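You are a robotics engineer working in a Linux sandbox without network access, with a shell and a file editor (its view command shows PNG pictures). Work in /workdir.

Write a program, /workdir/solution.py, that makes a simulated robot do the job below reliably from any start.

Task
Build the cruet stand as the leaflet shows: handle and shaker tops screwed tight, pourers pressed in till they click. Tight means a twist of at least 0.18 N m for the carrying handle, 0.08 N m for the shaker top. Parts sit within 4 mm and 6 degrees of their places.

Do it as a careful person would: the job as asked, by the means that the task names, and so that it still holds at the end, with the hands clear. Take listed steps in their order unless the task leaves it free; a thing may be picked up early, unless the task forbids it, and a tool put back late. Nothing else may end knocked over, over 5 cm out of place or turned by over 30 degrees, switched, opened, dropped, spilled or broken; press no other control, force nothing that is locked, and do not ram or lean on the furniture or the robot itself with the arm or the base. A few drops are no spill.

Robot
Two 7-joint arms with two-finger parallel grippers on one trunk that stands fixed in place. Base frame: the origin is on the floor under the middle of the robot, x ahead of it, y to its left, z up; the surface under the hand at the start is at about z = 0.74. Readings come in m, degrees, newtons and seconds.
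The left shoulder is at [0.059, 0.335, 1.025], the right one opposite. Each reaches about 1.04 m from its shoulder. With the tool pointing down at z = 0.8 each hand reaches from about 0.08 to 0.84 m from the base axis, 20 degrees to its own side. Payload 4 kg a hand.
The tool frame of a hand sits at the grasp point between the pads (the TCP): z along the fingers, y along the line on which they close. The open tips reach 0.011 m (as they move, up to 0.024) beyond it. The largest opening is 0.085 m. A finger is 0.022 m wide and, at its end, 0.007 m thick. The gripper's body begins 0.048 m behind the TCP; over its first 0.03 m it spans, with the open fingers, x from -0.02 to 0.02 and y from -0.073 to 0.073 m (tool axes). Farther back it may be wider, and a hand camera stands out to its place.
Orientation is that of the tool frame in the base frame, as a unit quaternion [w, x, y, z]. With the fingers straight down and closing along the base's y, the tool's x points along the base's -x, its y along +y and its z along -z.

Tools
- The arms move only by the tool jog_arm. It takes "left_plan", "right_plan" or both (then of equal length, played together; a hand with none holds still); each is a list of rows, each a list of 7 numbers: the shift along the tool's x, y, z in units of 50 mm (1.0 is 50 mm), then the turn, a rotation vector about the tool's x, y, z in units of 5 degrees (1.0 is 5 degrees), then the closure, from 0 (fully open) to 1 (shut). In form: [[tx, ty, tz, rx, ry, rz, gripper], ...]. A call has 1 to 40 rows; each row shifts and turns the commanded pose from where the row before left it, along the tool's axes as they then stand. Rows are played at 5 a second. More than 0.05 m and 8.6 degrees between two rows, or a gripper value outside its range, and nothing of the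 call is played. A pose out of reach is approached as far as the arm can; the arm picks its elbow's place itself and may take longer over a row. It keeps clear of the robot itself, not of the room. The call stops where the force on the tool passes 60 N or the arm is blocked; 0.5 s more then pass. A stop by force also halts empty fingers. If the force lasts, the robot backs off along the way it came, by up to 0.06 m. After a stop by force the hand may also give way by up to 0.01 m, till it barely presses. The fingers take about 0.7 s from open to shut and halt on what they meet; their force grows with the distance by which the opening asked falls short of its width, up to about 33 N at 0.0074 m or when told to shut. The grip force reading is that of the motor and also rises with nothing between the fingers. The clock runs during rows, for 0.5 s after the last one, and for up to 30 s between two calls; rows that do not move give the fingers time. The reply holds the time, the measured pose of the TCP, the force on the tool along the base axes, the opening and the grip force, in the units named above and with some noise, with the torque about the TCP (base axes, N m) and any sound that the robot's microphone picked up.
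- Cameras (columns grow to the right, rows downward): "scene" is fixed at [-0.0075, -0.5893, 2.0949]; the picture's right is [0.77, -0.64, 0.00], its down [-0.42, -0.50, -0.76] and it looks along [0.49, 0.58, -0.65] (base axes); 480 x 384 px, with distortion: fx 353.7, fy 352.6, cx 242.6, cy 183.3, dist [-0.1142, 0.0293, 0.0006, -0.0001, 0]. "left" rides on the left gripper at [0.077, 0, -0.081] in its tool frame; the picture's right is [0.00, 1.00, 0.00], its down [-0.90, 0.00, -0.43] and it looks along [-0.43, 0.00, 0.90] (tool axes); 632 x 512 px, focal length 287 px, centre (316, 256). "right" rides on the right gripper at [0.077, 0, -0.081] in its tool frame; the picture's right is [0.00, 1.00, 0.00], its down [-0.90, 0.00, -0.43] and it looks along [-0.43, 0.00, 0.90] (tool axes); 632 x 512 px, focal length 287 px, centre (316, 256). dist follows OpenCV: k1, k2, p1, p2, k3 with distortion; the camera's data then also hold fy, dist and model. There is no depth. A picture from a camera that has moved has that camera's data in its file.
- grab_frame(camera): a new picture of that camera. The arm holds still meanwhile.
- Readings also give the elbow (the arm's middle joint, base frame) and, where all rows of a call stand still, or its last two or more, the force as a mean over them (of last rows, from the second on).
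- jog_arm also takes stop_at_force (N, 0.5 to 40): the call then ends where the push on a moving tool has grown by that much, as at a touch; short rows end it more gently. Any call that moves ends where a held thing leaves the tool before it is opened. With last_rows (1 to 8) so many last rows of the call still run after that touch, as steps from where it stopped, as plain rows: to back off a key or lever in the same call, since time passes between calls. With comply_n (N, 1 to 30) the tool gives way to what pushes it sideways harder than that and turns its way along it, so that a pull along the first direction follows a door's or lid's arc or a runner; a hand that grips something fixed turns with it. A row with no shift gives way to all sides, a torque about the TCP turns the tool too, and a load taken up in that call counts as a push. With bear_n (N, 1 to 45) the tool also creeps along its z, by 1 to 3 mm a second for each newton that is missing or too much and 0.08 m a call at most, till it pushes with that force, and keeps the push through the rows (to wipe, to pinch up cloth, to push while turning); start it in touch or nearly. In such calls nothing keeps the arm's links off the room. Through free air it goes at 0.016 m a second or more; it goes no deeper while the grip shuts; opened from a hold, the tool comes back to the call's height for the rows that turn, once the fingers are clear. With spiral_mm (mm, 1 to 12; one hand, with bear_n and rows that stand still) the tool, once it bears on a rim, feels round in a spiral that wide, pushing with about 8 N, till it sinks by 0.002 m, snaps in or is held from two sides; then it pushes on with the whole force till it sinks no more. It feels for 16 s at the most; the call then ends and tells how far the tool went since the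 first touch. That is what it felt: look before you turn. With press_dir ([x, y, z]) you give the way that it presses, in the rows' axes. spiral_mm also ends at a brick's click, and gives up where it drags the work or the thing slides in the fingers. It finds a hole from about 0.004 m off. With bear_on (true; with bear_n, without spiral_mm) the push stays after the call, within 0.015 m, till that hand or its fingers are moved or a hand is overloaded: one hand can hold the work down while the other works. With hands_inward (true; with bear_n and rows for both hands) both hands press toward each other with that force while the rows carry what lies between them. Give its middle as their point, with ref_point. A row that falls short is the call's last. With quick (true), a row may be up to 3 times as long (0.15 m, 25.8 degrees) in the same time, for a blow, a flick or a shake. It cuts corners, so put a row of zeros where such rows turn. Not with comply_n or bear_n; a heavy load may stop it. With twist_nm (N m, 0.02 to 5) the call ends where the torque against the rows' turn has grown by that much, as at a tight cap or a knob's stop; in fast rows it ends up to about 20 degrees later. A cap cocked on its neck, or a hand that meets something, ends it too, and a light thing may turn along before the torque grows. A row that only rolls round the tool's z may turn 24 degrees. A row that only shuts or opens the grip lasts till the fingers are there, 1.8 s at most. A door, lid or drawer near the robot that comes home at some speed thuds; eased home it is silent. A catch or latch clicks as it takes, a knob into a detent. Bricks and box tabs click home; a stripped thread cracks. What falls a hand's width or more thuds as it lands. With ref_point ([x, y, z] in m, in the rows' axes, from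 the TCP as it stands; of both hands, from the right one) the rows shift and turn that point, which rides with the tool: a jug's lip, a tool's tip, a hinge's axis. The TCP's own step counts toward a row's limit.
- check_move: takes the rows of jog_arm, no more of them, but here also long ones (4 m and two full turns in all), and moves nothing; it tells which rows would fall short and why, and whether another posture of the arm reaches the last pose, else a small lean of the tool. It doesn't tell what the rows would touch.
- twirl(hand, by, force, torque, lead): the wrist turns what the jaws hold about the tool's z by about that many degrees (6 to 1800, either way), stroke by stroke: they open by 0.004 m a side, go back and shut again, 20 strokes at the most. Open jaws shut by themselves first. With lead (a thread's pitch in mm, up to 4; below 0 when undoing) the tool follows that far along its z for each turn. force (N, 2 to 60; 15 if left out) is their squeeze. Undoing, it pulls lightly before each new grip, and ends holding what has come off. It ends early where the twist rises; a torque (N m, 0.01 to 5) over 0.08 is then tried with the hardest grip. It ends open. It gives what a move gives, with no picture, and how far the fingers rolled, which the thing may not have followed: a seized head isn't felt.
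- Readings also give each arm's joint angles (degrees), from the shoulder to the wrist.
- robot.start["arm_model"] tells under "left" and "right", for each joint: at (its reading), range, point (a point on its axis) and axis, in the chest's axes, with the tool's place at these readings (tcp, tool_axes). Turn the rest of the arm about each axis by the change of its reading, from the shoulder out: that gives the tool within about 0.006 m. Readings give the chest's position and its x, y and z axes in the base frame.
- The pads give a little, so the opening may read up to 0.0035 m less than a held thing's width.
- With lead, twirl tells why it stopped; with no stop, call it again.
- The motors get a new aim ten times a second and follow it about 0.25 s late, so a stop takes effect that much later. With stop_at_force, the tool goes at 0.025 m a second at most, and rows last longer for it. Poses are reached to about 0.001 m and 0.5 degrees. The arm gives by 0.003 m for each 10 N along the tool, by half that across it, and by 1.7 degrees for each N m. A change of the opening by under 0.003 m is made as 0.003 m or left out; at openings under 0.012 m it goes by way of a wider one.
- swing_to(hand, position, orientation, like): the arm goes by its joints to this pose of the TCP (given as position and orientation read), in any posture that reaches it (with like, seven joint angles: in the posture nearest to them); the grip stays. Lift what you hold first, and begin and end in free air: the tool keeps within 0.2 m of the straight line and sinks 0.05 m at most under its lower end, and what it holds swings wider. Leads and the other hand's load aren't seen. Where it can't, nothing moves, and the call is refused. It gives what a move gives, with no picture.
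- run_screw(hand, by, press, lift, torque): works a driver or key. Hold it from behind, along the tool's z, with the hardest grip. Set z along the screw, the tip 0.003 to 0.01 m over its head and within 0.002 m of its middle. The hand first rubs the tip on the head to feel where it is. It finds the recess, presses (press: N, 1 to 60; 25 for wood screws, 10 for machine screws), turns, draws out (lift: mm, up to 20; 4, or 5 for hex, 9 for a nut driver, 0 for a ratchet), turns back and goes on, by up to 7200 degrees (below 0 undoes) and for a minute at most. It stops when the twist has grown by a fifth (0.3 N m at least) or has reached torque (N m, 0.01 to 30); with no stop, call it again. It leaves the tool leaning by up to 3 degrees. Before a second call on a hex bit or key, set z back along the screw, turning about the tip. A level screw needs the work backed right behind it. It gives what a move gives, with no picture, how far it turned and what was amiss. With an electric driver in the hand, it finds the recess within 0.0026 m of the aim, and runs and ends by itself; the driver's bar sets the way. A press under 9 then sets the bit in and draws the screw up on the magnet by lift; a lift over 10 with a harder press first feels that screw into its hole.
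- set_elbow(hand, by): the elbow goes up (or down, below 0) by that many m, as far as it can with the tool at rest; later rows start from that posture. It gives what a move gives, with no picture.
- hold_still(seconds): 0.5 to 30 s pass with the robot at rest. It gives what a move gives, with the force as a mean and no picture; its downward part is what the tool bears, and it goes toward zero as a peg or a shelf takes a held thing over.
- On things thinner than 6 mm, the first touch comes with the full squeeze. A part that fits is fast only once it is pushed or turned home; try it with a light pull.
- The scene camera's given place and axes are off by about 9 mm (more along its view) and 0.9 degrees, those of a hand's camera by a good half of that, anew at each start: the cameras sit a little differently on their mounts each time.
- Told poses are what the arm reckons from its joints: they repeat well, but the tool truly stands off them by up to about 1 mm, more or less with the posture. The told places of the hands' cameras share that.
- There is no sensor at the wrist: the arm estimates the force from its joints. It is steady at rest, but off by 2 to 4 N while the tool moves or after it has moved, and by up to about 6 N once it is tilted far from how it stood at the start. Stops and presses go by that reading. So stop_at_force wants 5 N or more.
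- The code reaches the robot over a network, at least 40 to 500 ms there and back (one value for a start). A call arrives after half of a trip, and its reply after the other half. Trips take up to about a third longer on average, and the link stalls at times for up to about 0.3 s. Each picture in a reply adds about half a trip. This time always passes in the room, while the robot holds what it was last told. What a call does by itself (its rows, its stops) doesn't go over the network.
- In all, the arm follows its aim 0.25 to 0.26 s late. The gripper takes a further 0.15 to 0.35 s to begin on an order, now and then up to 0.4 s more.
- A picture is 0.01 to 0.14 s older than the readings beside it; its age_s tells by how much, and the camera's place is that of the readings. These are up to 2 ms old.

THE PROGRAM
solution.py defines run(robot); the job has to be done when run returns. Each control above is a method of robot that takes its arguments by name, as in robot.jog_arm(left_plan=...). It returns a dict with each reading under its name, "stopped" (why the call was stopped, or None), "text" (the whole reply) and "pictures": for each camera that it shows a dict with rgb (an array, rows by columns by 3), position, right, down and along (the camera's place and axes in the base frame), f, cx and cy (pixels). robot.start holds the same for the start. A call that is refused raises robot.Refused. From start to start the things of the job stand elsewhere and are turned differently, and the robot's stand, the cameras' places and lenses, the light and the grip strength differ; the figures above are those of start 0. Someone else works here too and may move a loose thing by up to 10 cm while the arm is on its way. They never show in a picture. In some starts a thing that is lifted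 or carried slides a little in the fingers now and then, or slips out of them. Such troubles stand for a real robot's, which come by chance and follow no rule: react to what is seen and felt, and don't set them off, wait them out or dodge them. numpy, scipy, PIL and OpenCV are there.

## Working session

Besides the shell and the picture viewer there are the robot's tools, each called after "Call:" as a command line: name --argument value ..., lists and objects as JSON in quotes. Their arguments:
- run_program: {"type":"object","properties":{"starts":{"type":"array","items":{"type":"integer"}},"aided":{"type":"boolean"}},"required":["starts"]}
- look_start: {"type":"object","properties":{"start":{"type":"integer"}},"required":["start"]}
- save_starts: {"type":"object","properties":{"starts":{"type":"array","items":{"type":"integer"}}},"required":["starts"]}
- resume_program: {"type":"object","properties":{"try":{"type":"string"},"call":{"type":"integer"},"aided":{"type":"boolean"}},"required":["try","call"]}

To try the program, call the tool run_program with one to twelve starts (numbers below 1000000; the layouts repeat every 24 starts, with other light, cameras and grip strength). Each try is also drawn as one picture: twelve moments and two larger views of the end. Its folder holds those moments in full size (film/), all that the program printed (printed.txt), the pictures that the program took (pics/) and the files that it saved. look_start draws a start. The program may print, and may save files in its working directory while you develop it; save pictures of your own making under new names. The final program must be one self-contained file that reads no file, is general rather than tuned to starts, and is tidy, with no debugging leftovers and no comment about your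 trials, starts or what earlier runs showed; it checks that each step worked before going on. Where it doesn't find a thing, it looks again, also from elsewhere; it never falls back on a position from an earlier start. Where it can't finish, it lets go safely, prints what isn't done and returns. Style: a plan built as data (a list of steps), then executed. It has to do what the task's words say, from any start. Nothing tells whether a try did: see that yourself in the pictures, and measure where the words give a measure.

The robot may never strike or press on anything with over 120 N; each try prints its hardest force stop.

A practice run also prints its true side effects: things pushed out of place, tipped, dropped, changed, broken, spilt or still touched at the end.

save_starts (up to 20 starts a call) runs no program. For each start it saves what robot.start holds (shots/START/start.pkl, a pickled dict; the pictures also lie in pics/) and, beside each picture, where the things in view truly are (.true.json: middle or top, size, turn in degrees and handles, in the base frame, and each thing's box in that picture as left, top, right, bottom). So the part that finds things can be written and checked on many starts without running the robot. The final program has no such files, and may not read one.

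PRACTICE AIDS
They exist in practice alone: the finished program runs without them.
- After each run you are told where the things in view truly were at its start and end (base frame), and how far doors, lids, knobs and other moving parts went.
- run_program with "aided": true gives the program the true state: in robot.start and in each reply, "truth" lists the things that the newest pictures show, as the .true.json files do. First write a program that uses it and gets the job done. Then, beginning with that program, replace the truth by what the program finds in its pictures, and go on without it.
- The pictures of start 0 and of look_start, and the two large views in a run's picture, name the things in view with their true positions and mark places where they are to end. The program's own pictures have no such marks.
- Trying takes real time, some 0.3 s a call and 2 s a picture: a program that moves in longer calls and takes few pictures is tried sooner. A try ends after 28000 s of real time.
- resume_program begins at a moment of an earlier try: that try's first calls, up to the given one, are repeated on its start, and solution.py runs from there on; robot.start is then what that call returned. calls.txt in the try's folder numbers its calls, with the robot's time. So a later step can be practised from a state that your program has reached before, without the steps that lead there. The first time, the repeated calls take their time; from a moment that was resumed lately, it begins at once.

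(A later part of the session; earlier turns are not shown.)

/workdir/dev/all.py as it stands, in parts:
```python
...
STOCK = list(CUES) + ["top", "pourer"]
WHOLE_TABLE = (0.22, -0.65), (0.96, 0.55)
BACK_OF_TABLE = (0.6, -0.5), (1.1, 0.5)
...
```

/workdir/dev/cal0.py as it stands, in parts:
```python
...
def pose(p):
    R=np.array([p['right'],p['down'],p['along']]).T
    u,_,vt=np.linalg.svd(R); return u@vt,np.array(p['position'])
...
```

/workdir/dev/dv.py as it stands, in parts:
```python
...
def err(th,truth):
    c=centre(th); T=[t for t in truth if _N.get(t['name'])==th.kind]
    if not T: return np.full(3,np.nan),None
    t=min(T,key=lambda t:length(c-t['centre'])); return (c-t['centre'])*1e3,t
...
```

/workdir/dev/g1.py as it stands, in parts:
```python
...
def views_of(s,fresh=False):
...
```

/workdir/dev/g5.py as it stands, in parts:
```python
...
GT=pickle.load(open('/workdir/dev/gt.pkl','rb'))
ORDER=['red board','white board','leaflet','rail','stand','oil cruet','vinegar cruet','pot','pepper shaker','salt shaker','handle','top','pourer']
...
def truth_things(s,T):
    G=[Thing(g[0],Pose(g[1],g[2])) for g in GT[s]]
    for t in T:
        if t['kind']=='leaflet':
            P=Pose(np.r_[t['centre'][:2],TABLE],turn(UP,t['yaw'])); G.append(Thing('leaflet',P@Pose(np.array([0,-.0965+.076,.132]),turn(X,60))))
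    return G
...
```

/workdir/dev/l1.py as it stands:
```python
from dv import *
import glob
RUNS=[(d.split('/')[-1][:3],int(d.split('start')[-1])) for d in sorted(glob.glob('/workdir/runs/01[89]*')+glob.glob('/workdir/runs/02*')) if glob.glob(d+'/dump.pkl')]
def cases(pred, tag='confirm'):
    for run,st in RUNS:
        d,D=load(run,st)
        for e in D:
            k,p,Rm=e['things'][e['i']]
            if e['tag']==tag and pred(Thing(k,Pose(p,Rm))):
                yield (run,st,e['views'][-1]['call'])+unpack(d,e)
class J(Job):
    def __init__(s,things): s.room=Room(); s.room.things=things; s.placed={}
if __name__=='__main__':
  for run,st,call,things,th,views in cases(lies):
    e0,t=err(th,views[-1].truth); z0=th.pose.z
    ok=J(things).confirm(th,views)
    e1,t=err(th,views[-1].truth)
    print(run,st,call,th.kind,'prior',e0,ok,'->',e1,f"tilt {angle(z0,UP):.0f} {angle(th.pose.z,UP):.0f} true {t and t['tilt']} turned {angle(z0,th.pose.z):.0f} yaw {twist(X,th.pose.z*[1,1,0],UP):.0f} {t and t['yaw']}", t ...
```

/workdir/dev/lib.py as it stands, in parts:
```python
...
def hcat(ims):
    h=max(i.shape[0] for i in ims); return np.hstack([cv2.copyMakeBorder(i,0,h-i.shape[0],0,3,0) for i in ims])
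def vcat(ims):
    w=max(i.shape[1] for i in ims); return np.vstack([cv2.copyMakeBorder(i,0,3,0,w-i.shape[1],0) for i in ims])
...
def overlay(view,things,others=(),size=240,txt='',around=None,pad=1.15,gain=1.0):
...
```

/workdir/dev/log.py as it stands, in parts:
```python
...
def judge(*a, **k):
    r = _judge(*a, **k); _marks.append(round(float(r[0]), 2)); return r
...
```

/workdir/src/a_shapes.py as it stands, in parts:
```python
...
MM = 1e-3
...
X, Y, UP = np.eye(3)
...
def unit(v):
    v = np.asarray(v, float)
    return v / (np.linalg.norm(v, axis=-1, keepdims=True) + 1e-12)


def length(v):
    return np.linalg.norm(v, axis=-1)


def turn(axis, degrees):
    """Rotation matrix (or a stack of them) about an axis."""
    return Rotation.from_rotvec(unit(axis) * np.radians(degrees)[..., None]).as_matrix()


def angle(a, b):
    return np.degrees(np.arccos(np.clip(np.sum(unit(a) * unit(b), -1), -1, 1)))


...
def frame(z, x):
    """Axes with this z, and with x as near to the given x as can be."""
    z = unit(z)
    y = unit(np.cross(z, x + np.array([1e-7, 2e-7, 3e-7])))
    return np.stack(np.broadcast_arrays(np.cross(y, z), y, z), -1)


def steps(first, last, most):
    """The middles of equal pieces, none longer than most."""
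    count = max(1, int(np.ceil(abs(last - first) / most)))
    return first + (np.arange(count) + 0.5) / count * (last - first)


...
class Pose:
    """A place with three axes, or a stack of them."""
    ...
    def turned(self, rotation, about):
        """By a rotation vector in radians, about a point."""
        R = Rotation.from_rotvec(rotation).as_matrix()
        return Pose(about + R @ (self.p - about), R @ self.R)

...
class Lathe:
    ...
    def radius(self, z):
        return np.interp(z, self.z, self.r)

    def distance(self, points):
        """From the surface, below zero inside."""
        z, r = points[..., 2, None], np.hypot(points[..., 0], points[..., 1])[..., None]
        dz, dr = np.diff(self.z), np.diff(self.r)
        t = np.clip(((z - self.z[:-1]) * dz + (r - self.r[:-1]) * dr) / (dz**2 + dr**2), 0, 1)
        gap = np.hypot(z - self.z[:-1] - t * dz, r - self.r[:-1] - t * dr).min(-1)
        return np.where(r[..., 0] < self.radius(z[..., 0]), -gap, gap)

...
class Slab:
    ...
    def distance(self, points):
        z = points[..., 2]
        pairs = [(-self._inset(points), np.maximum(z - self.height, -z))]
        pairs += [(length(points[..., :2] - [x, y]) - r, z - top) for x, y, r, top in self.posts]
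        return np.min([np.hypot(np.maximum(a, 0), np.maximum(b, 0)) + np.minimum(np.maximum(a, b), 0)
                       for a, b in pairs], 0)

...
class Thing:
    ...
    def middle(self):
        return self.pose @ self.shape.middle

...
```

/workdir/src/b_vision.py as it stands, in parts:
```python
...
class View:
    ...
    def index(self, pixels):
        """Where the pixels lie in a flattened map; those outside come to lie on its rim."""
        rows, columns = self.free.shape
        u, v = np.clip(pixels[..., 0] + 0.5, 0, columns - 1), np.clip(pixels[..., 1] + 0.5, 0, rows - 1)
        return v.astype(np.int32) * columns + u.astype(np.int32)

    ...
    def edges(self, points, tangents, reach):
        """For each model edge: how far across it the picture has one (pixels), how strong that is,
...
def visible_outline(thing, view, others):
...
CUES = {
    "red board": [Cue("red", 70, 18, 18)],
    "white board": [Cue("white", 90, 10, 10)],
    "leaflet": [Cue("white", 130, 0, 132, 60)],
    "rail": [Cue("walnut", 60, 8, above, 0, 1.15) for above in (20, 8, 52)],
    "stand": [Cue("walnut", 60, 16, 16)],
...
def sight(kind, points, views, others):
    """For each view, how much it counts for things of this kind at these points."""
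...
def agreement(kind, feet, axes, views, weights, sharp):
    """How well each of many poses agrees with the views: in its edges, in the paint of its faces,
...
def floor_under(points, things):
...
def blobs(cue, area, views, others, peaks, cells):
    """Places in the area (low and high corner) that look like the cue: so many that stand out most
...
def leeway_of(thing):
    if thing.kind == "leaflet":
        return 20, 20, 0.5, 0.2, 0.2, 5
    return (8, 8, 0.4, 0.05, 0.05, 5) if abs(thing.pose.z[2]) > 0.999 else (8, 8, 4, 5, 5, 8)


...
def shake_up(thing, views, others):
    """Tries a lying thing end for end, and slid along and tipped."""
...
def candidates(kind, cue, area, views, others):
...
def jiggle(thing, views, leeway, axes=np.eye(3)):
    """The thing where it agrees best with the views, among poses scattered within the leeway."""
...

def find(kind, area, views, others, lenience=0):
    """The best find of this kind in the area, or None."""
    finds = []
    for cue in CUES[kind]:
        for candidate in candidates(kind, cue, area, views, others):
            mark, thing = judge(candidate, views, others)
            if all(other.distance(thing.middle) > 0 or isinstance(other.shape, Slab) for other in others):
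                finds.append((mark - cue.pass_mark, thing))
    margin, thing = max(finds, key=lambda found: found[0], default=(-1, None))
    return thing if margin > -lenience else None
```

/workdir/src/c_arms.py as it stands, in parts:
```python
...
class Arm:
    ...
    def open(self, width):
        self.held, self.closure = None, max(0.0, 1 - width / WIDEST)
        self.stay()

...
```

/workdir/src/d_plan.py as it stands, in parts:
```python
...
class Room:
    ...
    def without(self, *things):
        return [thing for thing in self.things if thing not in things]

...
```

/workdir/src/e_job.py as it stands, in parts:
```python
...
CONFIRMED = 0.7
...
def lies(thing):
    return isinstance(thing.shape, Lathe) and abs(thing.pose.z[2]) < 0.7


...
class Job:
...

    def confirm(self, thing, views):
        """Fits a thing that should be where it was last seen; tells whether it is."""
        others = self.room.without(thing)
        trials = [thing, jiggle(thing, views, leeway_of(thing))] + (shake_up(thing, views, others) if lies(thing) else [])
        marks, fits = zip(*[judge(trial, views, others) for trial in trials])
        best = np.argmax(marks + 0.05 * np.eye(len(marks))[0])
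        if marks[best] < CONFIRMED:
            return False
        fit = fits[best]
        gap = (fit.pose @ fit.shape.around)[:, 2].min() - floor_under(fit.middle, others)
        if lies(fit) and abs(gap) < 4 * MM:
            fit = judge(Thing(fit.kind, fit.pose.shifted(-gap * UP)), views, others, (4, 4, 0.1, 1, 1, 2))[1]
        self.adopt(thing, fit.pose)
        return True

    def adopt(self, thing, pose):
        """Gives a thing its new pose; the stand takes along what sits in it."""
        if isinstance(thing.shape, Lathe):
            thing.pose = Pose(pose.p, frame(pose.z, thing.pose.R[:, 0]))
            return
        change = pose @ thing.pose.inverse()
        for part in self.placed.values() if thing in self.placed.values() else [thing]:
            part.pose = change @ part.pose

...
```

View /workdir/v/l2.png

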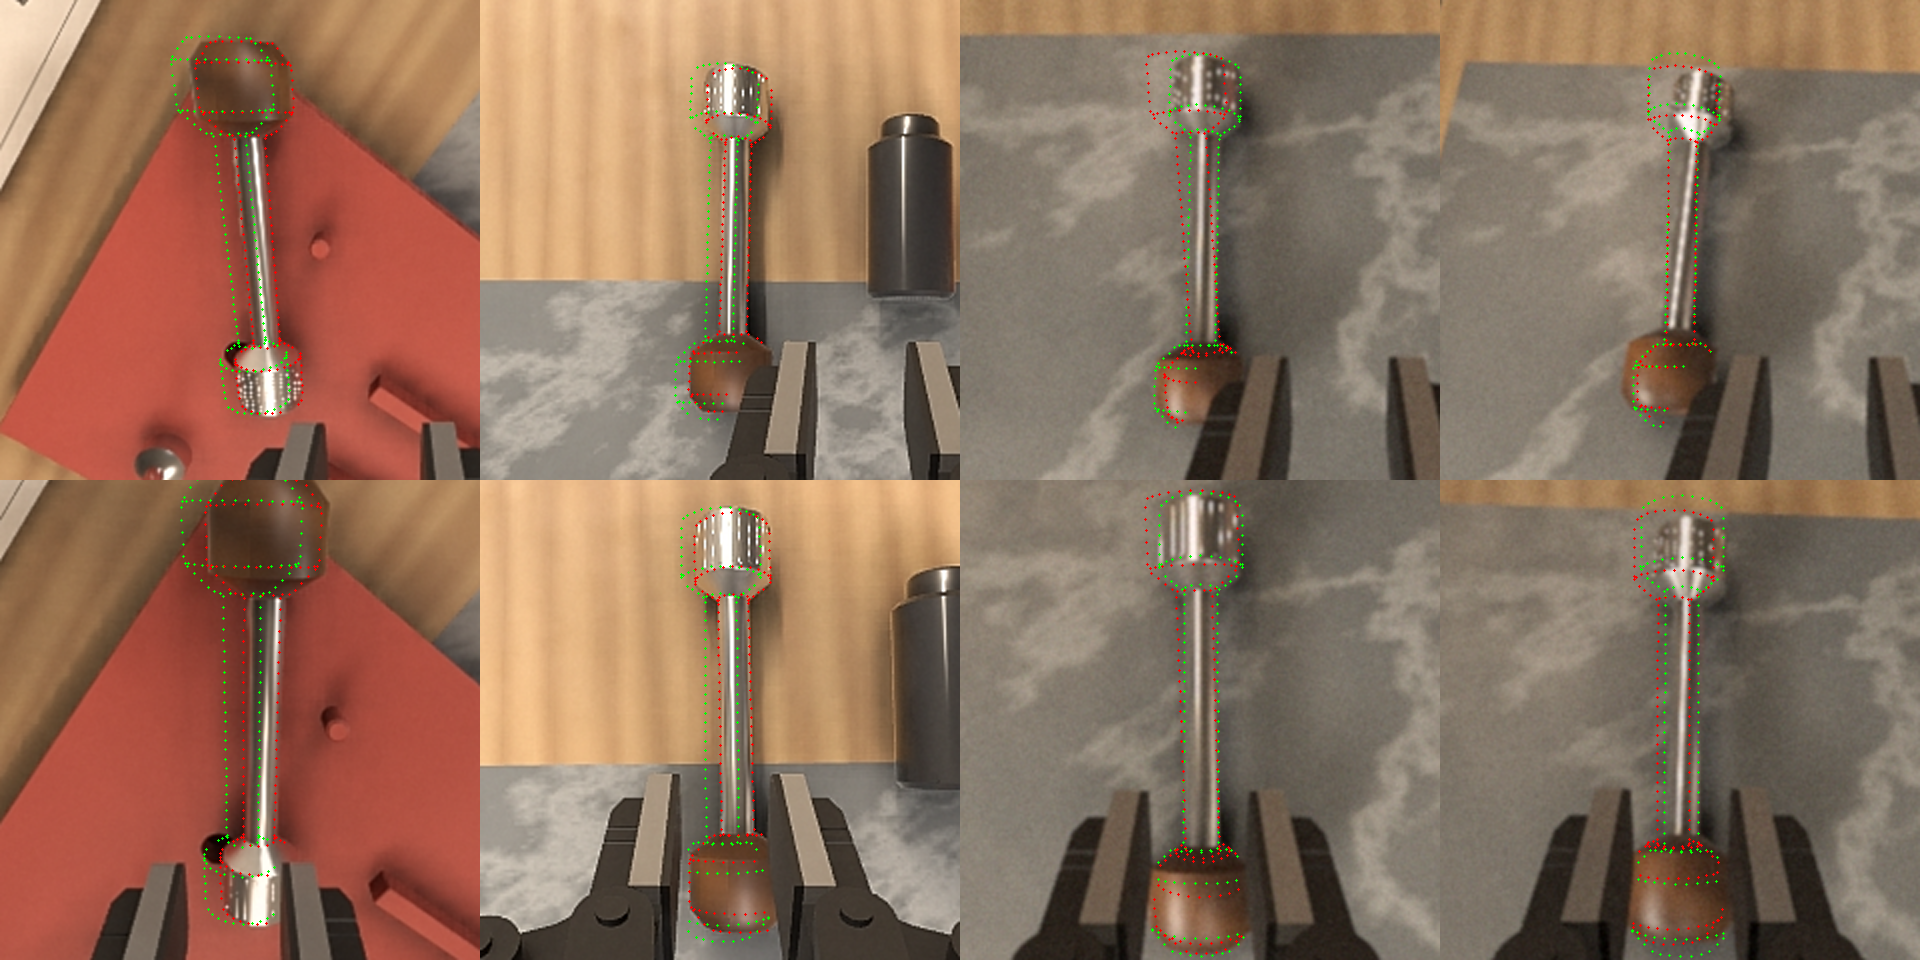

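```bash
cd /workdir/dev && cat > l3.py <<'EOF'
from l1 import *
def rested(thing, others):
    shape = thing.shape
    stations = steps(0, shape.height, 2 * MM); radii = shape.radius(stations)
    weight = np.average(stations, weights=radii**2)
    level, centre = unit(thing.pose.z * [1, 1, 0]), thing.pose @ (weight * UP)
    tips = np.radians(np.arange(-30, 30.1, 0.5))[:, None]
    along = (stations - weight) * np.cos(tips) + radii * np.sin(tips)
    heights = (floor_under(centre + along[..., None] * level, others) + radii * np.cos(tips) - (stations - weight) * np.sin(tips)).max(1)
    tip = tips[heights.argmin(), 0]
    z = level * np.cos(tip) + UP * np.sin(tip)
    return Thing(thing.kind, Pose(np.r_[centre[:2], heights.min()] - weight * z, frame(z, thing.pose.R[:, 0])))
def refit(thing, views, others, leeway, axes=np.eye(3)):
    a, b = (judge(t, views, others, leeway, axes, thing) for t in (thing, jiggle(thing, views, leeway, axes)))
    return b if b[0] > a[0] + 0.05 else a
if __name__=='__main__':
  for run,st,call,things,th,views in cases(lies):
    if st==7 and call>400: continue
    others=[t for t in things if t is not th]; T=views[-1].truth
    e0,t=err(th,T)
    m1,f1=refit(th,views,others,leeway_of(th))
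    r=rested(th,others)
    m2,f2=refit(r,views,others,(6,6,.3,.1,.3,6),frame(UP,th.pose.z))
    print(run,st,call,th.kind,e0,f"free {m1:.2f}",err(f1,T)[0],f"{angle(f1.pose.z,UP):.0f} | rest {m2:.2f}",err(f2,T)[0],f"{angle(f2.pose.z,UP):.0f} | true {t['tilt']}", '<<<' if m1>m2+.1 else '')
EOF
time python3 l3.py
```

```text
018 22 112 handle [ 0.7 -0.5  1.4] free 1.32 [ 2.   0.  -0.2] 89 | rest 1.31 [ 1.9 -0.1  0. ] 89 | true 88 
018 22 136 handle [-1.  -1.3  0.9] free 1.00 [ 0.1 -0.3 -1.5] 88 | rest 0.95 [ 0.1 -1.   0.1] 89 | true 88 
018 22 209 oil cruet [ 2.  -0.1 -0.2] free 1.49 [ 2.1  0.3 -1.5] 95 | rest 1.22 [3.5 0.4 1. ] 90 | true 92 <<<
018 22 234 oil cruet [-0.   2.5 -4.2] free 1.55 [-0.2 -0.4 -0.8] 91 | rest 1.41 [-0.6  1.8  1. ] 90 | true 92 <<<
018 22 290 vinegar cruet [ 3.  1. -1.] free 1.46 [1.7 1.2 0.2] 95 | rest 1.27 [3.2 1.  1. ] 90 | true 92 <<<
018 22 316 vinegar cruet [0.3 0.2 5.2] free 1.42 [ 0.8 -0.7 -0.6] 91 | rest 1.30 [0.5 1.  0.9] 90 | true 92 <<<
018 23 161 oil cruet [ 2.  -0.6  0.5] free 1.46 [ 0.9 -0.6 -3.1] 95 | rest 1.26 [ 3.5 -0.5  1. ] 90 | true 92 <<<
018 23 166 oil cruet [ 0.9 -0.6 -3. ] free 1.44 [ 2.  -0.5 -2.6] 95 | rest 1.23 [ 3.3 -0.6  1. ] 90 | true 92 <<<
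018 23 192 oil cruet [-0.8  1.3 -2.3] free 1.52 [ 0.3 -1.6 -1.6] 91 | rest 1.34 [0.  2.  0.9] 90 | true 92 <<<
018 23 325 pourer [ 2.1 -0.2  1. ] free 1.03 [2.1 0.1 1. ] 88 | rest 1.01 [1.8 0.  0.5] 90 | true 90 
018 23 340 pourer [2.3 1.3 1. ] free 1.11 [1.9 0.2 1.3] 88 | rest 1.08 [1.8 0.2 0.5] 90 | true 90 
018 23 357 pourer [2.8 2.4 3.8] free 1.08 [ 2.8 -0.8  2.2] 88 | rest 1.12 [ 2.4 -0.7  0.5] 90 | true 90 
018 23 383 pourer [ 1.2 -0.6 -0.5] free 1.06 [ 1.8 -0.  -0.3] 89 | rest 1.04 [1.9 0.5 0.5] 90 | true 90 
018 5 48 vinegar cruet [-1.   1.4  0.3] free 1.68 [-0.2  0.3 -0.9] 70 | rest 1.35 [-0.7 -0.1  2. ] 73 | true 71 <<<
018 5 135 handle [ 4.   3.4 -0.7] free 1.36 [ 0.6 -0.  -2.3] 86 | rest 1.37 [-0.1 -0.1  0.1] 89 | true 88 
018 5 142 handle [ 1.1  0.1 -5.1] free 1.22 [ 0.1 -0.9 -0.9] 86 | rest 1.15 [-0.3 -0.7  0.1] 88 | true 88 
018 5 147 handle [ 0.1 -0.9 -0.9] free 1.14 [ 0.  -1.2 -0. ] 86 | rest 1.13 [ 0.2 -1.3  0.1] 88 | true 88 
018 5 173 handle [-0.3 -1.8  1.9] free 1.18 [0.2 0.3 0.6] 87 | rest 1.13 [ 0.3 -0.3  1.1] 88 | true 88 
018 7 184 vinegar cruet [ 0.3 -3.8 -1.2] free 1.19 [-0.3 -3.8 -2. ] 92 | rest 1.25 [-0.1 -3.2 -0. ] 90 | true 90 
018 7 212 vinegar cruet [-1.2 -4.3 -0.4] free 1.54 [-0.4  0.1 -0.3] 89 | rest 1.52 [-0.5  0.4 -0.1] 90 | true 90 
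018 7 356 salt shaker [-0.5 -0.7 -0.3] free 1.09 [-0.7 -1.8 -0. ] 91 | rest 1.09 [-0.6 -0.8  0.5] 90 | true 90 
019 1 116 handle [ 6.1  3.6 -3.2] free 1.12 [ 0.9  0.6 -3.2] 88 | rest 1.09 [ 1.   0.  -0.3] 88 | true 88 
019 1 139 handle [ 0.6  3.4 -5. ] free 1.11 [ 0.7  0.5 -2.4] 87 | rest 1.00 [0.5 0.8 0.1] 89 | true 88 <<<
019 1 164 handle [ 0.5  0.6 -0.2] free 1.24 [ 0.2  0.  -3.1] 88 | rest 1.03 [0.9 0.  0.1] 88 | true 88 <<<
019 10 51 pepper shaker [ 1.1  0.5 -3.8] free 1.15 [-0.3 -0.5 -3.9] 81 | rest 0.93 [-0.2  0.1  1. ] 110 | true 79 <<<
019 10 61 pepper shaker [-0.8 -8.9 -2.8] free 1.23 [-0.5 -8.  -5. ] 98 | rest 0.88 [  1.2 -12.8   0.1] 80 | true 79 <<<
019 10 155 handle [-0.6 -0.2 -0.3] free 1.24 [-0.8  0.3  0.2] 77 | rest 1.10 [-2.2 -0.3  0.5] 79 | true 79 <<<
019 10 181 handle [-5.9  0.   1.6] free 1.28 [-1.3  1.5 -1.5] 87 | rest 1.22 [-1.3  0.6  0.1] 89 | true 88 
019 10 186 handle [-1.3  1.8 -2.4] free 1.25 [-1.5  1.5 -2.9] 85 | rest 1.17 [-1.4  0.8  0.1] 89 | true 88 
019 22 116 handle [ 4.1 -1.9  1.7] free 1.34 [2.8 0.5 0.2] 88 | rest 1.34 [2.8 0.5 0. ] 88 | true 88 
019 22 142 handle [ 0.3 -1.3  0.8] free 0.96 [ 5.2 -0.9 -1.1] 86 | rest 0.93 [-0.1 -0.8  0.1] 88 | true 88 
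019 22 147 handle [-0.4 -4.2  3.6] free 0.75 [-0.4 -4.8  3. ] 103 | rest 0.86 [ 0.4 -1.6  0.1] 88 | true 88 
019 22 154 handle [-2.9 -2.4 -6.2] free 0.76 [ 0.1 12.6 -4.7] 95 | rest 0.88 [-3.1 -0.1  0.2] 88 | true 88 
019 22 161 handle [-1.7 -1.4 -3.8] free 0.93 [ 2.6 -0.7 -2.5] 84 | rest 1.00 [ 0.3 -0.7  0.1] 88 | true 88 
019 22 166 handle [ 0.3 -2.4  2. ] free 0.88 [-0.  -0.6 -1. ] 88 | rest 0.84 [-0.  -1.2  0.1] 88 | true 88 
019 22 172 handle [-0.3 -5.7  5.4] free 0.87 [ 5.6 -4.2  0.9] 97 | rest 0.82 [ 2.5 -1.5  0.1] 89 | true 88 
019 22 177 handle [ 5.6 -3.9 -0.7] free 0.91 [-1.1 -2.3 -0.3] 100 | rest 0.94 [ 4.3 -0.9  0.1] 88 | true 88 
019 22 182 handle [-1.1 -2.6  0.2] free 0.67 [6.8 1.3 3.4] 105 | rest 0.72 [-0.3 -1.4  0.1] 89 | true 88 
019 22 187 handle [7.  0.9 4.2] free 0.80 [ 3.6 -0.9 -1.1] 98 | rest 0.80 [ 4.3 -2.   0.1] 88 | true 88 
019 22 194 handle [ 2.9 -0.8 -4.1] free 1.07 [ 0.  -0.7 -2.7] 88 | rest 1.05 [ 0.2 -0.6  0.1] 88 | true 88 
019 22 200 handle [-0.  -0.7 -3. ] free 0.99 [-0.2 -0.9 -2.4] 86 | rest 0.96 [-0.1 -0.5  0.1] 89 | true 88 
019 22 273 oil cruet [ 1.5  0.1 -0.1] free 1.49 [ 2.   0.4 -1.3] 95 | rest 1.23 [3.4 0.5 1. ] 90 | true 92 <<<
019 22 297 oil cruet [ 0.3  0.8 -0.1] free 1.48 [ 0.2 -1.  -1. ] 91 | rest 1.40 [-0.1  1.   0.9] 90 | true 92 
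019 22 357 vinegar cruet [ 2.8  0.9 -1.3] free 1.44 [1.3 0.6 1.3] 96 | rest 1.25 [3.5 0.6 1. ] 90 | true 92 <<<
019 22 383 vinegar cruet [-0.4  1.2  6.4] free 1.41 [ 0.1 -0.4 -1. ] 91 | rest 1.27 [-0.2  1.5  0.9] 90 | true 92 <<<
019 23 162 oil cruet [ 2.5 -0.6  0.1] free 1.47 [ 1.3 -0.7 -2.8] 95 | rest 1.28 [ 3.8 -0.7  1. ] 90 | true 92 <<<
019 23 167 oil cruet [ 1.3 -0.7 -2.8] free 1.44 [ 2.1 -0.7 -2.6] 95 | rest 1.21 [ 3.4 -0.8  1. ] 90 | true 92 <<<
019 23 193 oil cruet [ 0.2  1.2 -1.5] free 1.51 [ 0.6 -0.7 -1.2] 91 | rest 1.36 [0.2 2.2 0.9] 90 | true 92 <<<
019 23 331 pourer [2.2 0.  1.1] free 1.03 [1.9 0.2 0.9] 87 | rest 1.00 [1.6 0.2 0.5] 90 | true 90 
019 23 346 pourer [1.9 1.5 1. ] free 1.04 [1.7 0.7 1.5] 88 | rest 1.08 [ 1.1 -0.1  0.5] 90 | true 90 
019 23 363 pourer [1.9 1.4 0.9] free 1.14 [ 2.3 -0.6  1.2] 88 | rest 1.12 [ 2.2 -0.5  0.5] 90 | true 90 
019 23 387 pourer [ 0.7 -1.7  0. ] free 1.08 [ 1.3 -0.5  0.3] 89 | rest 1.08 [ 1.2 -1.   0.5] 90 | true 90 
019 5 81 vinegar cruet [-1.3  2.6  1.4] free 1.58 [-0.9  1.5 -1.2] 73 | rest 1.33 [-1.4  0.7  1.8] 76 | true 71 <<<
019 7 193 vinegar cruet [-0.1 -2.1  0.1] free 1.22 [-0.2 -3.7 -2.9] 91 | rest 1.19 [ 0.  -2.5 -0. ] 90 | true 90 
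019 7 220 vinegar cruet [ 0.6 -1.3  1.1] free 1.52 [-0.3 -1.3 -1.7] 91 | rest 1.49 [-0.2 -2.3 -0. ] 90 | true 90 
019 7 368 salt shaker [-0.4 -0.3 -0.5] free 1.15 [-0.5 -2.1 -0.6] 92 | rest 1.08 [-0.5 -0.3  0.4] 90 | true 90 
019 7 376 salt shaker [-0.6 -0.6  1. ] free 1.70 [-0.5 -1.5 -1.1] 89 | rest 1.61 [-0.7 -1.4  0.5] 90 | true 90 
019 7 385 salt shaker [-1.4 -9.8  1.1] free 1.01 [-1.3 -7.6 -1.4] 90 | rest 0.93 [-1.  -9.9  0.5] 90 | true 90 
019 7 393 salt shaker [-0.2  0.1  0.8] free 1.69 [-0.4 -1.7 -0.9] 89 | rest 1.63 [-0.6 -1.5  0.5] 90 | true 90 
real	0m16.597s
user	0m16.212s
sys	0m0.541s
```

```bash
cd /workdir && python3 - <<'EOF'
def sub(f, a, b):
    s=open(f).read(); assert s.count(a)==1,(f,a,s.count(a)); open(f,'w').write(s.replace(a,b))
sub('src/b_vision.py','''def find(kind, area''','''def refit(thing, views, others, leeway, axes=np.eye(3)):
    """The best fit from the thing's pose, or from one round it that does clearly better."""
    kept, moved = (judge(trial, views, others, leeway, axes, thing)
                   for trial in (thing, jiggle(thing, views, leeway, axes)))
    return moved if moved[0] > kept[0] + 0.05 else kept


def at_rest(thing, others):
    """A lying thing, lowered and tipped till it bears on what is under it."""
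    stations = steps(0, thing.shape.height, 2 * MM)
    radii = thing.shape.radius(stations)
    balance = np.average(stations, weights=radii**2)
    level, centre = unit(thing.pose.z * [1, 1, 0]), thing.pose @ (balance * UP)
    tips = np.arcsin(thing.pose.z[2]) + np.radians(steps(-8, 8, 0.4))[:, None]
    along = (stations - balance) * np.cos(tips) + radii * np.sin(tips)
    below = radii * np.cos(tips) - (stations - balance) * np.sin(tips)
    heights = (floor_under(centre + along[..., None] * level, others) + below).max(1)
    axis = level * np.cos(tips[heights.argmin()]) + UP * np.sin(tips[heights.argmin()])
    return Thing(thing.kind, Pose(np.r_[centre[:2], heights.min()] - balance * axis, frame(axis, thing.pose.R[:, 0])))


def find(kind, area''')
s=open('src/e_job.py').read()
a=s.index('    def confirm('); b=s.index('    def adopt(')
s=s[:a]+'''    def confirm(self, thing, views):
        """Fits a thing that should be where it was last seen; tells whether it is."""
        others = self.room.without(thing)
        mark, fit = refit(thing, views, others, leeway_of(thing))
        if lies(thing):
            rest = refit(at_rest(thing, others), views, others, (8, 8, 0.3, 0.1, 0.3, 6), frame(UP, thing.pose.z))
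            fit = rest[1] if rest[0] > mark - 0.22 else fit
            mark = max(mark, rest[0])
        if mark > CONFIRMED:
            self.adopt(thing, fit.pose)
        return mark > CONFIRMED

'''+s[b:]
open('src/e_job.py','w').write(s)
EOF
cat dev/g5.py dev/lib.py dev/data.py; cat dev/g1.py
```

```text
exec(open('/workdir/dev/g1.py').read().split("if __name__")[0])
GT=pickle.load(open('/workdir/dev/gt.pkl','rb'))
ORDER=['red board','white board','leaflet','rail','stand','oil cruet','vinegar cruet','pot','pepper shaker','salt shaker','handle','top','pourer']
AREA=((.3,-.65),(.96,.5))
def truth_things(s,T):
    G=[Thing(g[0],Pose(g[1],g[2])) for g in GT[s]]
    for t in T:
        if t['kind']=='leaflet':
            P=Pose(np.r_[t['centre'][:2],TABLE],turn(UP,t['yaw'])); G.append(Thing('leaflet',P@Pose(np.array([0,-.0965+.076,.132]),turn(X,60))))
    return G
def err(th,G):
    k=th.kind
    e=[(length(g.middle-th.middle)*1e3,angle(g.pose.z,th.pose.z) if isinstance(th.shape,Lathe) else angle(g.pose.R[:,0],th.pose.R[:,0]),i) for i,g in enumerate(G) if g.kind==k]
    d,a,i=min(e) if e else (0,0,-1)
    return d,(min(a,180-a) if 'board' in k else a),i
if __name__=='__main__':
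  res=[]
  for s in map(int,sys.argv[2:]):
    views,T=views_of(s); G=truth_things(s,T)
    for n,k in enumerate(ORDER):
        things=[g for g in G if ORDER.index(g.kind)<n]; got=set()
        for ci,cue in enumerate(CUES[k]):
            t1=time.time()
            for th in candidates(k,cue,AREA if k!='leaflet' else ((.6,-.4),(1.1,.5)),views,things):
                f,th=judge(th,views,things); d,a,i=err(th,G); ok=d<(15 if k=='leaflet' else 5) and a<6
                res.append((s,k,ci,f,ok,d,a,th.middle,time.time()-t1,i))
                if ok: got.add(i)
        for i,g in enumerate(G):
            if g.kind==k and i not in got: print(s,k,'MISSED',g.middle.round(3),'lying' if g.pose.z[2]<.9 else '',[(round(r[5]),round(r[6])) for r in res if r[:2]==(s,k) and r[9]==i and r[5]<30][:3],flush=True)
  pickle.dump(res,open(f'/tmp/res{sys.argv[1]}.pkl','wb'))
import sys,glob,json,pickle,time,os
import numpy as np
np.set_printoptions(precision=4,suppress=True,linewidth=200)
exec(compile(''.join(open(f).read() for f in sorted(glob.glob('/workdir/src/[a-z]_*.py'))),'/workdir/dev/all.py','exec'))
open('/workdir/dev/all.py','w').write(''.join(open(f).read() for f in sorted(glob.glob('/workdir/src/[a-z]_*.py'))))
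NAMES={'cruet stand':'stand','holed rail':'rail','green oil cruet':'oil cruet','brown vinegar cruet':'vinegar cruet','white salt shaker':'salt shaker','black pepper shaker':'pepper shaker','blue toothpick pot':'pot','carrying handle':'handle','pourer':'pourer','shaker top':'top','red drying board':'red board','white cruet board':'white board','cruet stand leaflet':'leaflet'}
def load_survey(s):
    d=glob.glob(f'/workdir/runs/01[56]_start{s}')[0]
    D=pickle.load(open(d+'/survey.pkl','rb'))
    fs=[f for f in sorted(glob.glob(d+'/pics/*.png')) if '/000_' not in f]
    for v,f in zip(D['views'],fs): v['pic']['rgb']=cv2.imread(f)[:,:,::-1].copy()
    T=[]
    for t in D['truth']:
        t['kind']=NAMES.get(t['name'])
        if t['kind'] and all(u['kind']!=t['kind'] or np.linalg.norm(np.array(t['centre'])-u['centre'])>.005 for u in T): T.append(t)
    return D['views'],T
def tool_of(read,side):
    w,x,y,z=read[side+'_orientation']; return Pose(np.array(read[side+'_position']),Rotation.from_quat([x,y,z,w]).as_matrix())
def hcat(ims):
    h=max(i.shape[0] for i in ims); return np.hstack([cv2.copyMakeBorder(i,0,h-i.shape[0],0,3,0) for i in ims])
def vcat(ims):
    w=max(i.shape[1] for i in ims); return np.vstack([cv2.copyMakeBorder(i,0,3,0,w-i.shape[1],0) for i in ims])
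def grid(ims,c): return vcat([hcat(ims[i:i+c]) for i in range(0,len(ims),c)])
def overlay(view,things,others=(),size=240,txt='',around=None,pad=1.15,gain=1.0):
    t=things[0]
    uv=view.project(t.pose@t.shape.around if around is None else around)[0]; c=(uv.max(0)+uv.min(0))/2; h=(uv.max(0)-uv.min(0)).max()/2*pad+3
    k=size/(2*h); M=np.array([[k,0,size/2-k*c[0]],[0,k,size/2-k*c[1]]])
    im=cv2.warpAffine(view.rgb[:,:,::-1],M,(size,size),flags=cv2.INTER_CUBIC)
    im=(255*(im/255.)**(1/gain)).astype(np.uint8)
    for t in things:
        P,_=visible_outline(t,view,others)
        for q in view.project(P)[0]@M[:,:2].T+M[:,2]:
            if np.all(abs(q)<5000): cv2.circle(im,(int(q[0]*16),int(q[1]*16)),12,(255,255,0),-1,cv2.LINE_AA,4)
    cv2.putText(im,txt,(2,12),0,.42,(0,255,255),1,cv2.LINE_AA)
    return im
import sys,glob,json,pickle
sys.path.insert(0,'/workdir/dev')
from meas import *
def survey(s):
    d=glob.glob(f'/workdir/runs/01[56]_start{s}')[0]
    D=pickle.load(open(d+'/survey.pkl','rb'))
    fs=[f for f in sorted(glob.glob(d+'/pics/*.png')) if '/000_' not in f]
    for v,f in zip(D['views'],fs): v['pic']['rgb']=cv2.imread(f)[:,:,::-1].copy()
    T={}
    for t in D['truth']:
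        l=T.setdefault(t['name'],[])
        if all(np.linalg.norm(np.array(t['centre'])-u['centre'])>.005 for u in l): l.append(t)
    return D['views'],T
exec(open('/workdir/dev/lib.py').read())
CALF='/workdir/dev/cal2.pkl'
CAL=pickle.load(open(CALF,'rb')) if os.path.exists(CALF) else {}
def views_of(s,fresh=False):
    V,T=load_survey(s)
    out=[View(v['pic'],Camera(),[tool_of(v['read'],v['side'])@corners(b) for b in hand_boxes(.085)[:7]]) for v in V]
    for side,vs in(('left',out[:8]),('right',out[8:])):
        if fresh or (s,side) not in CAL:
            c=calibrate(vs); CAL[s,side]=(c.mount.p,c.mount.R,c.tint)
        p,R,t=CAL[s,side]
        for v in vs: v.adopt(Camera(Pose(p,R),t))
    return out,T
def best_views(views,p,n=6):
    vs=[v for v in views if v.shows(np.array([p]))[0]]
    return sorted(vs,key=lambda v:length(v.eye-p))[:n]
if __name__=='__main__':
    old=pickle.load(open('/workdir/dev/cal.pkl','rb')); D=[]
    for s in range(24):
        t=time.time(); views_of(s,True)
        for h in('left','right'):
            p,R,_=CAL[s,h]; D.append(np.r_[(p-old[s,h][3:])*1e3,np.degrees(Rotation.from_matrix(R).as_rotvec()-old[s,h][:3])])
    print(time.time()-t,np.abs(D).max(0),len(hand_balls(30))); pickle.dump(CAL,open(CALF,'wb'))
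```

```bash
cd /workdir && cat > dev/g7.py <<'EOF'
exec(open('/workdir/dev/g5.py').read().split("if __name__=='__main__':\n  res")[0])
for s in map(int,sys.argv[1:]):
    t0=time.time(); views,T=views_of(s); G=truth_things(s,T); things=[]; out=[]
    for k in STOCK:
        th=find(k,BACK_OF_TABLE if k=='leaflet' else WHOLE_TABLE,views,things)
        if th is None: out.append(k+' MISSED'); continue
        d,a,i=err(th,G)
        if d>(15 if k=='leaflet' else 4) or a>6: out.append(f'{k} OFF {d:.0f}mm {a:.0f}deg')
        if lies(th):
            fl=[judge(v,views,things) for v in shake_up(Thing(k,th.pose.turned(np.pi*UP,th.middle)),views,things)]
            m=judge(th,views,things)[0]
            flm=[f[0] for f in fl if f[1].pose.z@th.pose.z<0]
            if k!='handle' or flm: out.append(f"({k} lies {m:.2f}{' flip %.2f'%max(flm) if flm else ''})")
        things.append(th)
    print(s,f'{time.time()-t0:.0f}s',*out,flush=True)
EOF
(OMP_NUM_THREADS=1 python3 dev/g7.py 0 1 2 3 4 5 6 7 8 9 10 11 > /tmp/g7a.txt 2>&1 &) ; OMP_NUM_THREADS=1 timeout 570 python3 dev/g7.py 12 13 14 15 16 17 18 19 20 21 22 23 > /tmp/g7b.txt 2>&1; cat /tmp/g7a.txt /tmp/g7b.txt
```

```text
0 26s (handle lies 1.25 flip 0.88)
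1 27s (oil cruet lies 1.36) (salt shaker lies 1.65 flip 1.38) (handle lies 1.32 flip 0.86) (pourer lies 1.17)
2 27s pepper shaker OFF 8mm 172deg (pepper shaker lies 1.22 flip 1.18) (handle lies 1.17 flip 0.74)
3 27s (oil cruet lies 1.39) (salt shaker lies 1.64 flip 1.27) (handle lies 1.30 flip 0.94)
4 29s (oil cruet lies 1.34 flip 0.73) pepper shaker OFF 646mm 21deg (pepper shaker lies 0.92) (pourer lies 1.17) (pourer lies 1.04)
5 28s (vinegar cruet lies 1.51 flip 1.05) (handle lies 1.27 flip 0.88) (pourer lies 1.14 flip 0.74) (pourer lies 1.06)
6 28s (oil cruet lies 1.19 flip 0.73) (salt shaker lies 1.54 flip 1.52) (handle lies 1.22 flip 0.66) (pourer lies 1.02)
7 25s (vinegar cruet lies 1.15) (salt shaker lies 1.65 flip 1.53)
8 28s (salt shaker lies 1.68 flip 1.52) (pourer lies 1.12 flip 0.64)
9 28s (salt shaker lies 1.65) (handle lies 1.24 flip 0.83) (pourer lies 1.19)
10 29s (oil cruet lies 1.34) (pepper shaker lies 1.21 flip 1.15)
12 28s (oil cruet lies 1.50) (pourer lies 1.15)
13 26s (handle lies 1.20 flip 0.73) (pourer lies 1.20 flip 0.70) (pourer lies 1.10)
14 28s (vinegar cruet lies 1.41) (handle lies 1.20 flip 0.76) (pourer lies 1.11 flip 0.67)
15 28s (oil cruet lies 1.38 flip 0.84) (handle lies 1.30 flip 0.89) pourer OFF 1mm 6deg (pourer lies 1.16)
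16 28s (handle lies 1.25 flip 0.70) (pourer lies 1.10)
17 27s (salt shaker lies 1.58 flip 1.24) (handle lies 1.19 flip 0.67) (pourer lies 1.03)
18 26s (oil cruet lies 1.40 flip 0.95) (handle lies 1.35 flip 0.81)
19 26s (salt shaker lies 1.63 flip 1.34) (handle lies 1.30 flip 1.03)
20 27s (salt shaker lies 1.56) (pourer lies 1.05)
21 27s (handle lies 1.21 flip 0.83) (pourer lies 1.11)
22 29s (oil cruet lies 1.44) (vinegar cruet lies 1.24 flip 0.77)
23 29s (oil cruet lies 1.35) (pourer lies 1.08)
```

```bash
cd /workdir && tail -1 /tmp/g7a.txt; cat > dev/g8.py <<'EOF'
exec(open('/workdir/dev/g5.py').read().split("if __name__=='__main__':\n  res")[0])
rows=[]
for s,k in[(2,'pepper shaker'),(4,'pepper shaker'),(6,'salt shaker'),(10,'pepper shaker')]:
    views,T=views_of(s); G=truth_things(s,T); g=[g for g in G if g.kind==k][0]
    print(s,g.middle,g.pose.z, judge(g,views,G)[0])
    vs=[v for v,w in zip(views,sight(k,g.middle[None],views,[o for o in G if o is not g])) if w]
    rows.append(hcat([overlay(v,[g],G,size=230,pad=1.6,gain=1.3) for v in vs]))
cv2.imwrite('/workdir/v/g8.png',vcat(rows))
EOF
python3 dev/g8.py
```

```text
11 29s (oil cruet lies 1.44) (vinegar cruet lies 1.33) (handle lies 1.17 flip 0.60) (pourer lies 1.10)
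2 [ 0.639 -0.119  0.756] [-0.014   0.9999  0.0009] 1.1859370157147262
4 [ 0.662 -0.214  0.756] [0.4048 0.9144 0.0009] 1.0736037641747838
6 [ 0.598 -0.17   0.765] [-0.0266  0.9503  0.3103] 1.5482462955654421
10 [ 0.703 -0.118  0.762] [0.0479 0.9806 0.19  ] 1.2096801045825587
```

View /workdir/v/g8.png

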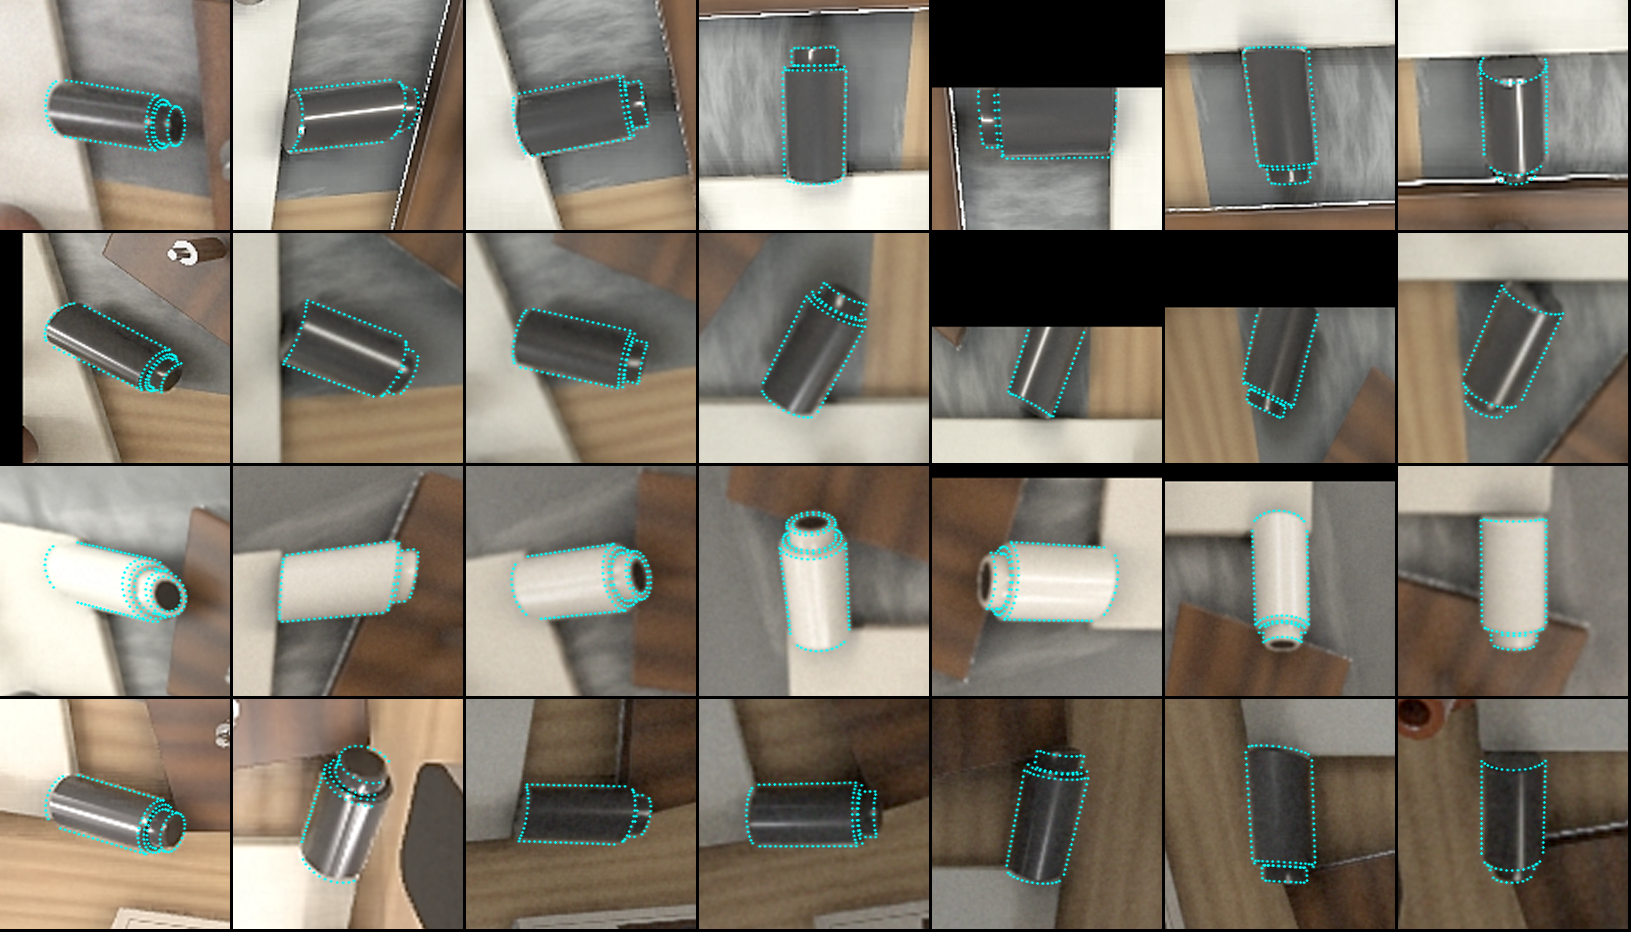

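```bash
cd /workdir && cat > dev/g9.py <<'EOF'
exec(open('/workdir/dev/g5.py').read().split("if __name__=='__main__':\n  res")[0])
def own_edges(thing, rival, views, others):
    merits = [np.zeros(10)]
    for view in views:
        points, tangents = visible_outline(thing, view, others)
        own = rival.distance(points) > 3 * MM
        if own.any():
            shift, merit, _ = view.edges(points[own], tangents[own], 2)
            merits.append(merit * np.exp(-0.5 * shift**2))
    return np.concatenate(merits).mean()
for s in range(24):
    if not any(g[0].endswith('shaker') and g[2][2,2]<.8 for g in GT[s]): continue
    views,T=views_of(s); G=truth_things(s,T)
    for g in G:
        if g.kind.endswith('shaker') and lies(g):
            O=[o for o in G if o is not g]; sh=g.shape
            vs=[v for v,w in zip(views,sight(g.kind,g.middle[None],views,O)) if w]
            m,a=judge(g,views,O)
            m2,b=judge(Thing(g.kind,a.pose@Pose(2*sh.z[sh.r==sh.r.max()].mean()*UP,turn(X,180))),views,O)
            print(s,g.kind,f'{m:.2f} {m2:.2f} own {own_edges(a,b,vs,O):.2f} {own_edges(b,a,vs,O):.2f}')
s=4; k='pepper shaker'; views,T=views_of(s); G=truth_things(s,T); g=[g for g in G if g.kind==k][0]
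O=[o for o in G if ORDER.index(o.kind)<ORDER.index(k)]
cue=CUES[k][1]; seeds=blobs(cue,WHOLE_TABLE,views,O,50,0); d=length((seeds-g.middle)[:,:2]); print(len(seeds),d.argmin(),d.min(),np.sort(d)[:4])
for c in candidates(k,cue,WHOLE_TABLE,views,O): print(c.middle,judge(c,views,O)[0])
w=sight(k,g.middle[None],views,O)
print(agreement(k,g.pose.p[None],g.pose.R[None],views,w,0),agreement(k,g.pose.p[None],g.pose.R[None],views,w,1))
EOF
python3 dev/g9.py
```

```text
1 salt shaker 1.65 1.39 own 0.56 0.20
2 pepper shaker 1.19 1.21 own 0.42 0.22
3 salt shaker 1.65 1.34 own 0.67 0.20
4 pepper shaker 1.07 0.90 own 0.48 0.15
6 salt shaker 1.55 1.53 own 0.45 0.12
7 salt shaker 1.65 1.51 own 0.50 0.19
8 salt shaker 1.71 1.53 own 0.67 0.16
9 salt shaker 1.65 1.34 own 0.50 0.31
10 pepper shaker 1.21 1.16 own 0.40 0.17
17 salt shaker 1.59 1.21 own 0.46 0.20
19 salt shaker 1.64 1.35 own 0.54 0.19
20 salt shaker 1.56 1.42 own 0.55 0.15
50 0 0.02010686565643101 [0.0201 0.0211 0.0657 0.1089]
[ 0.2348 -0.0793  0.7583] 0.800864841282961
[ 0.233  -0.0622  0.7572] 0.7591751264089244
[0.2303 0.2561 0.7528] 0.9068960470233952
[0.2308 0.2681 0.7535] 0.9098180110493135
[ 0.2188 -0.1725  0.7574] 0.6382483798338244
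[ 0.2161 -0.186   0.7547] 0.7540029444097626
[[0.1883 0.6146 0.3782]] [[0.3208 0.6146 0.3782]]
```

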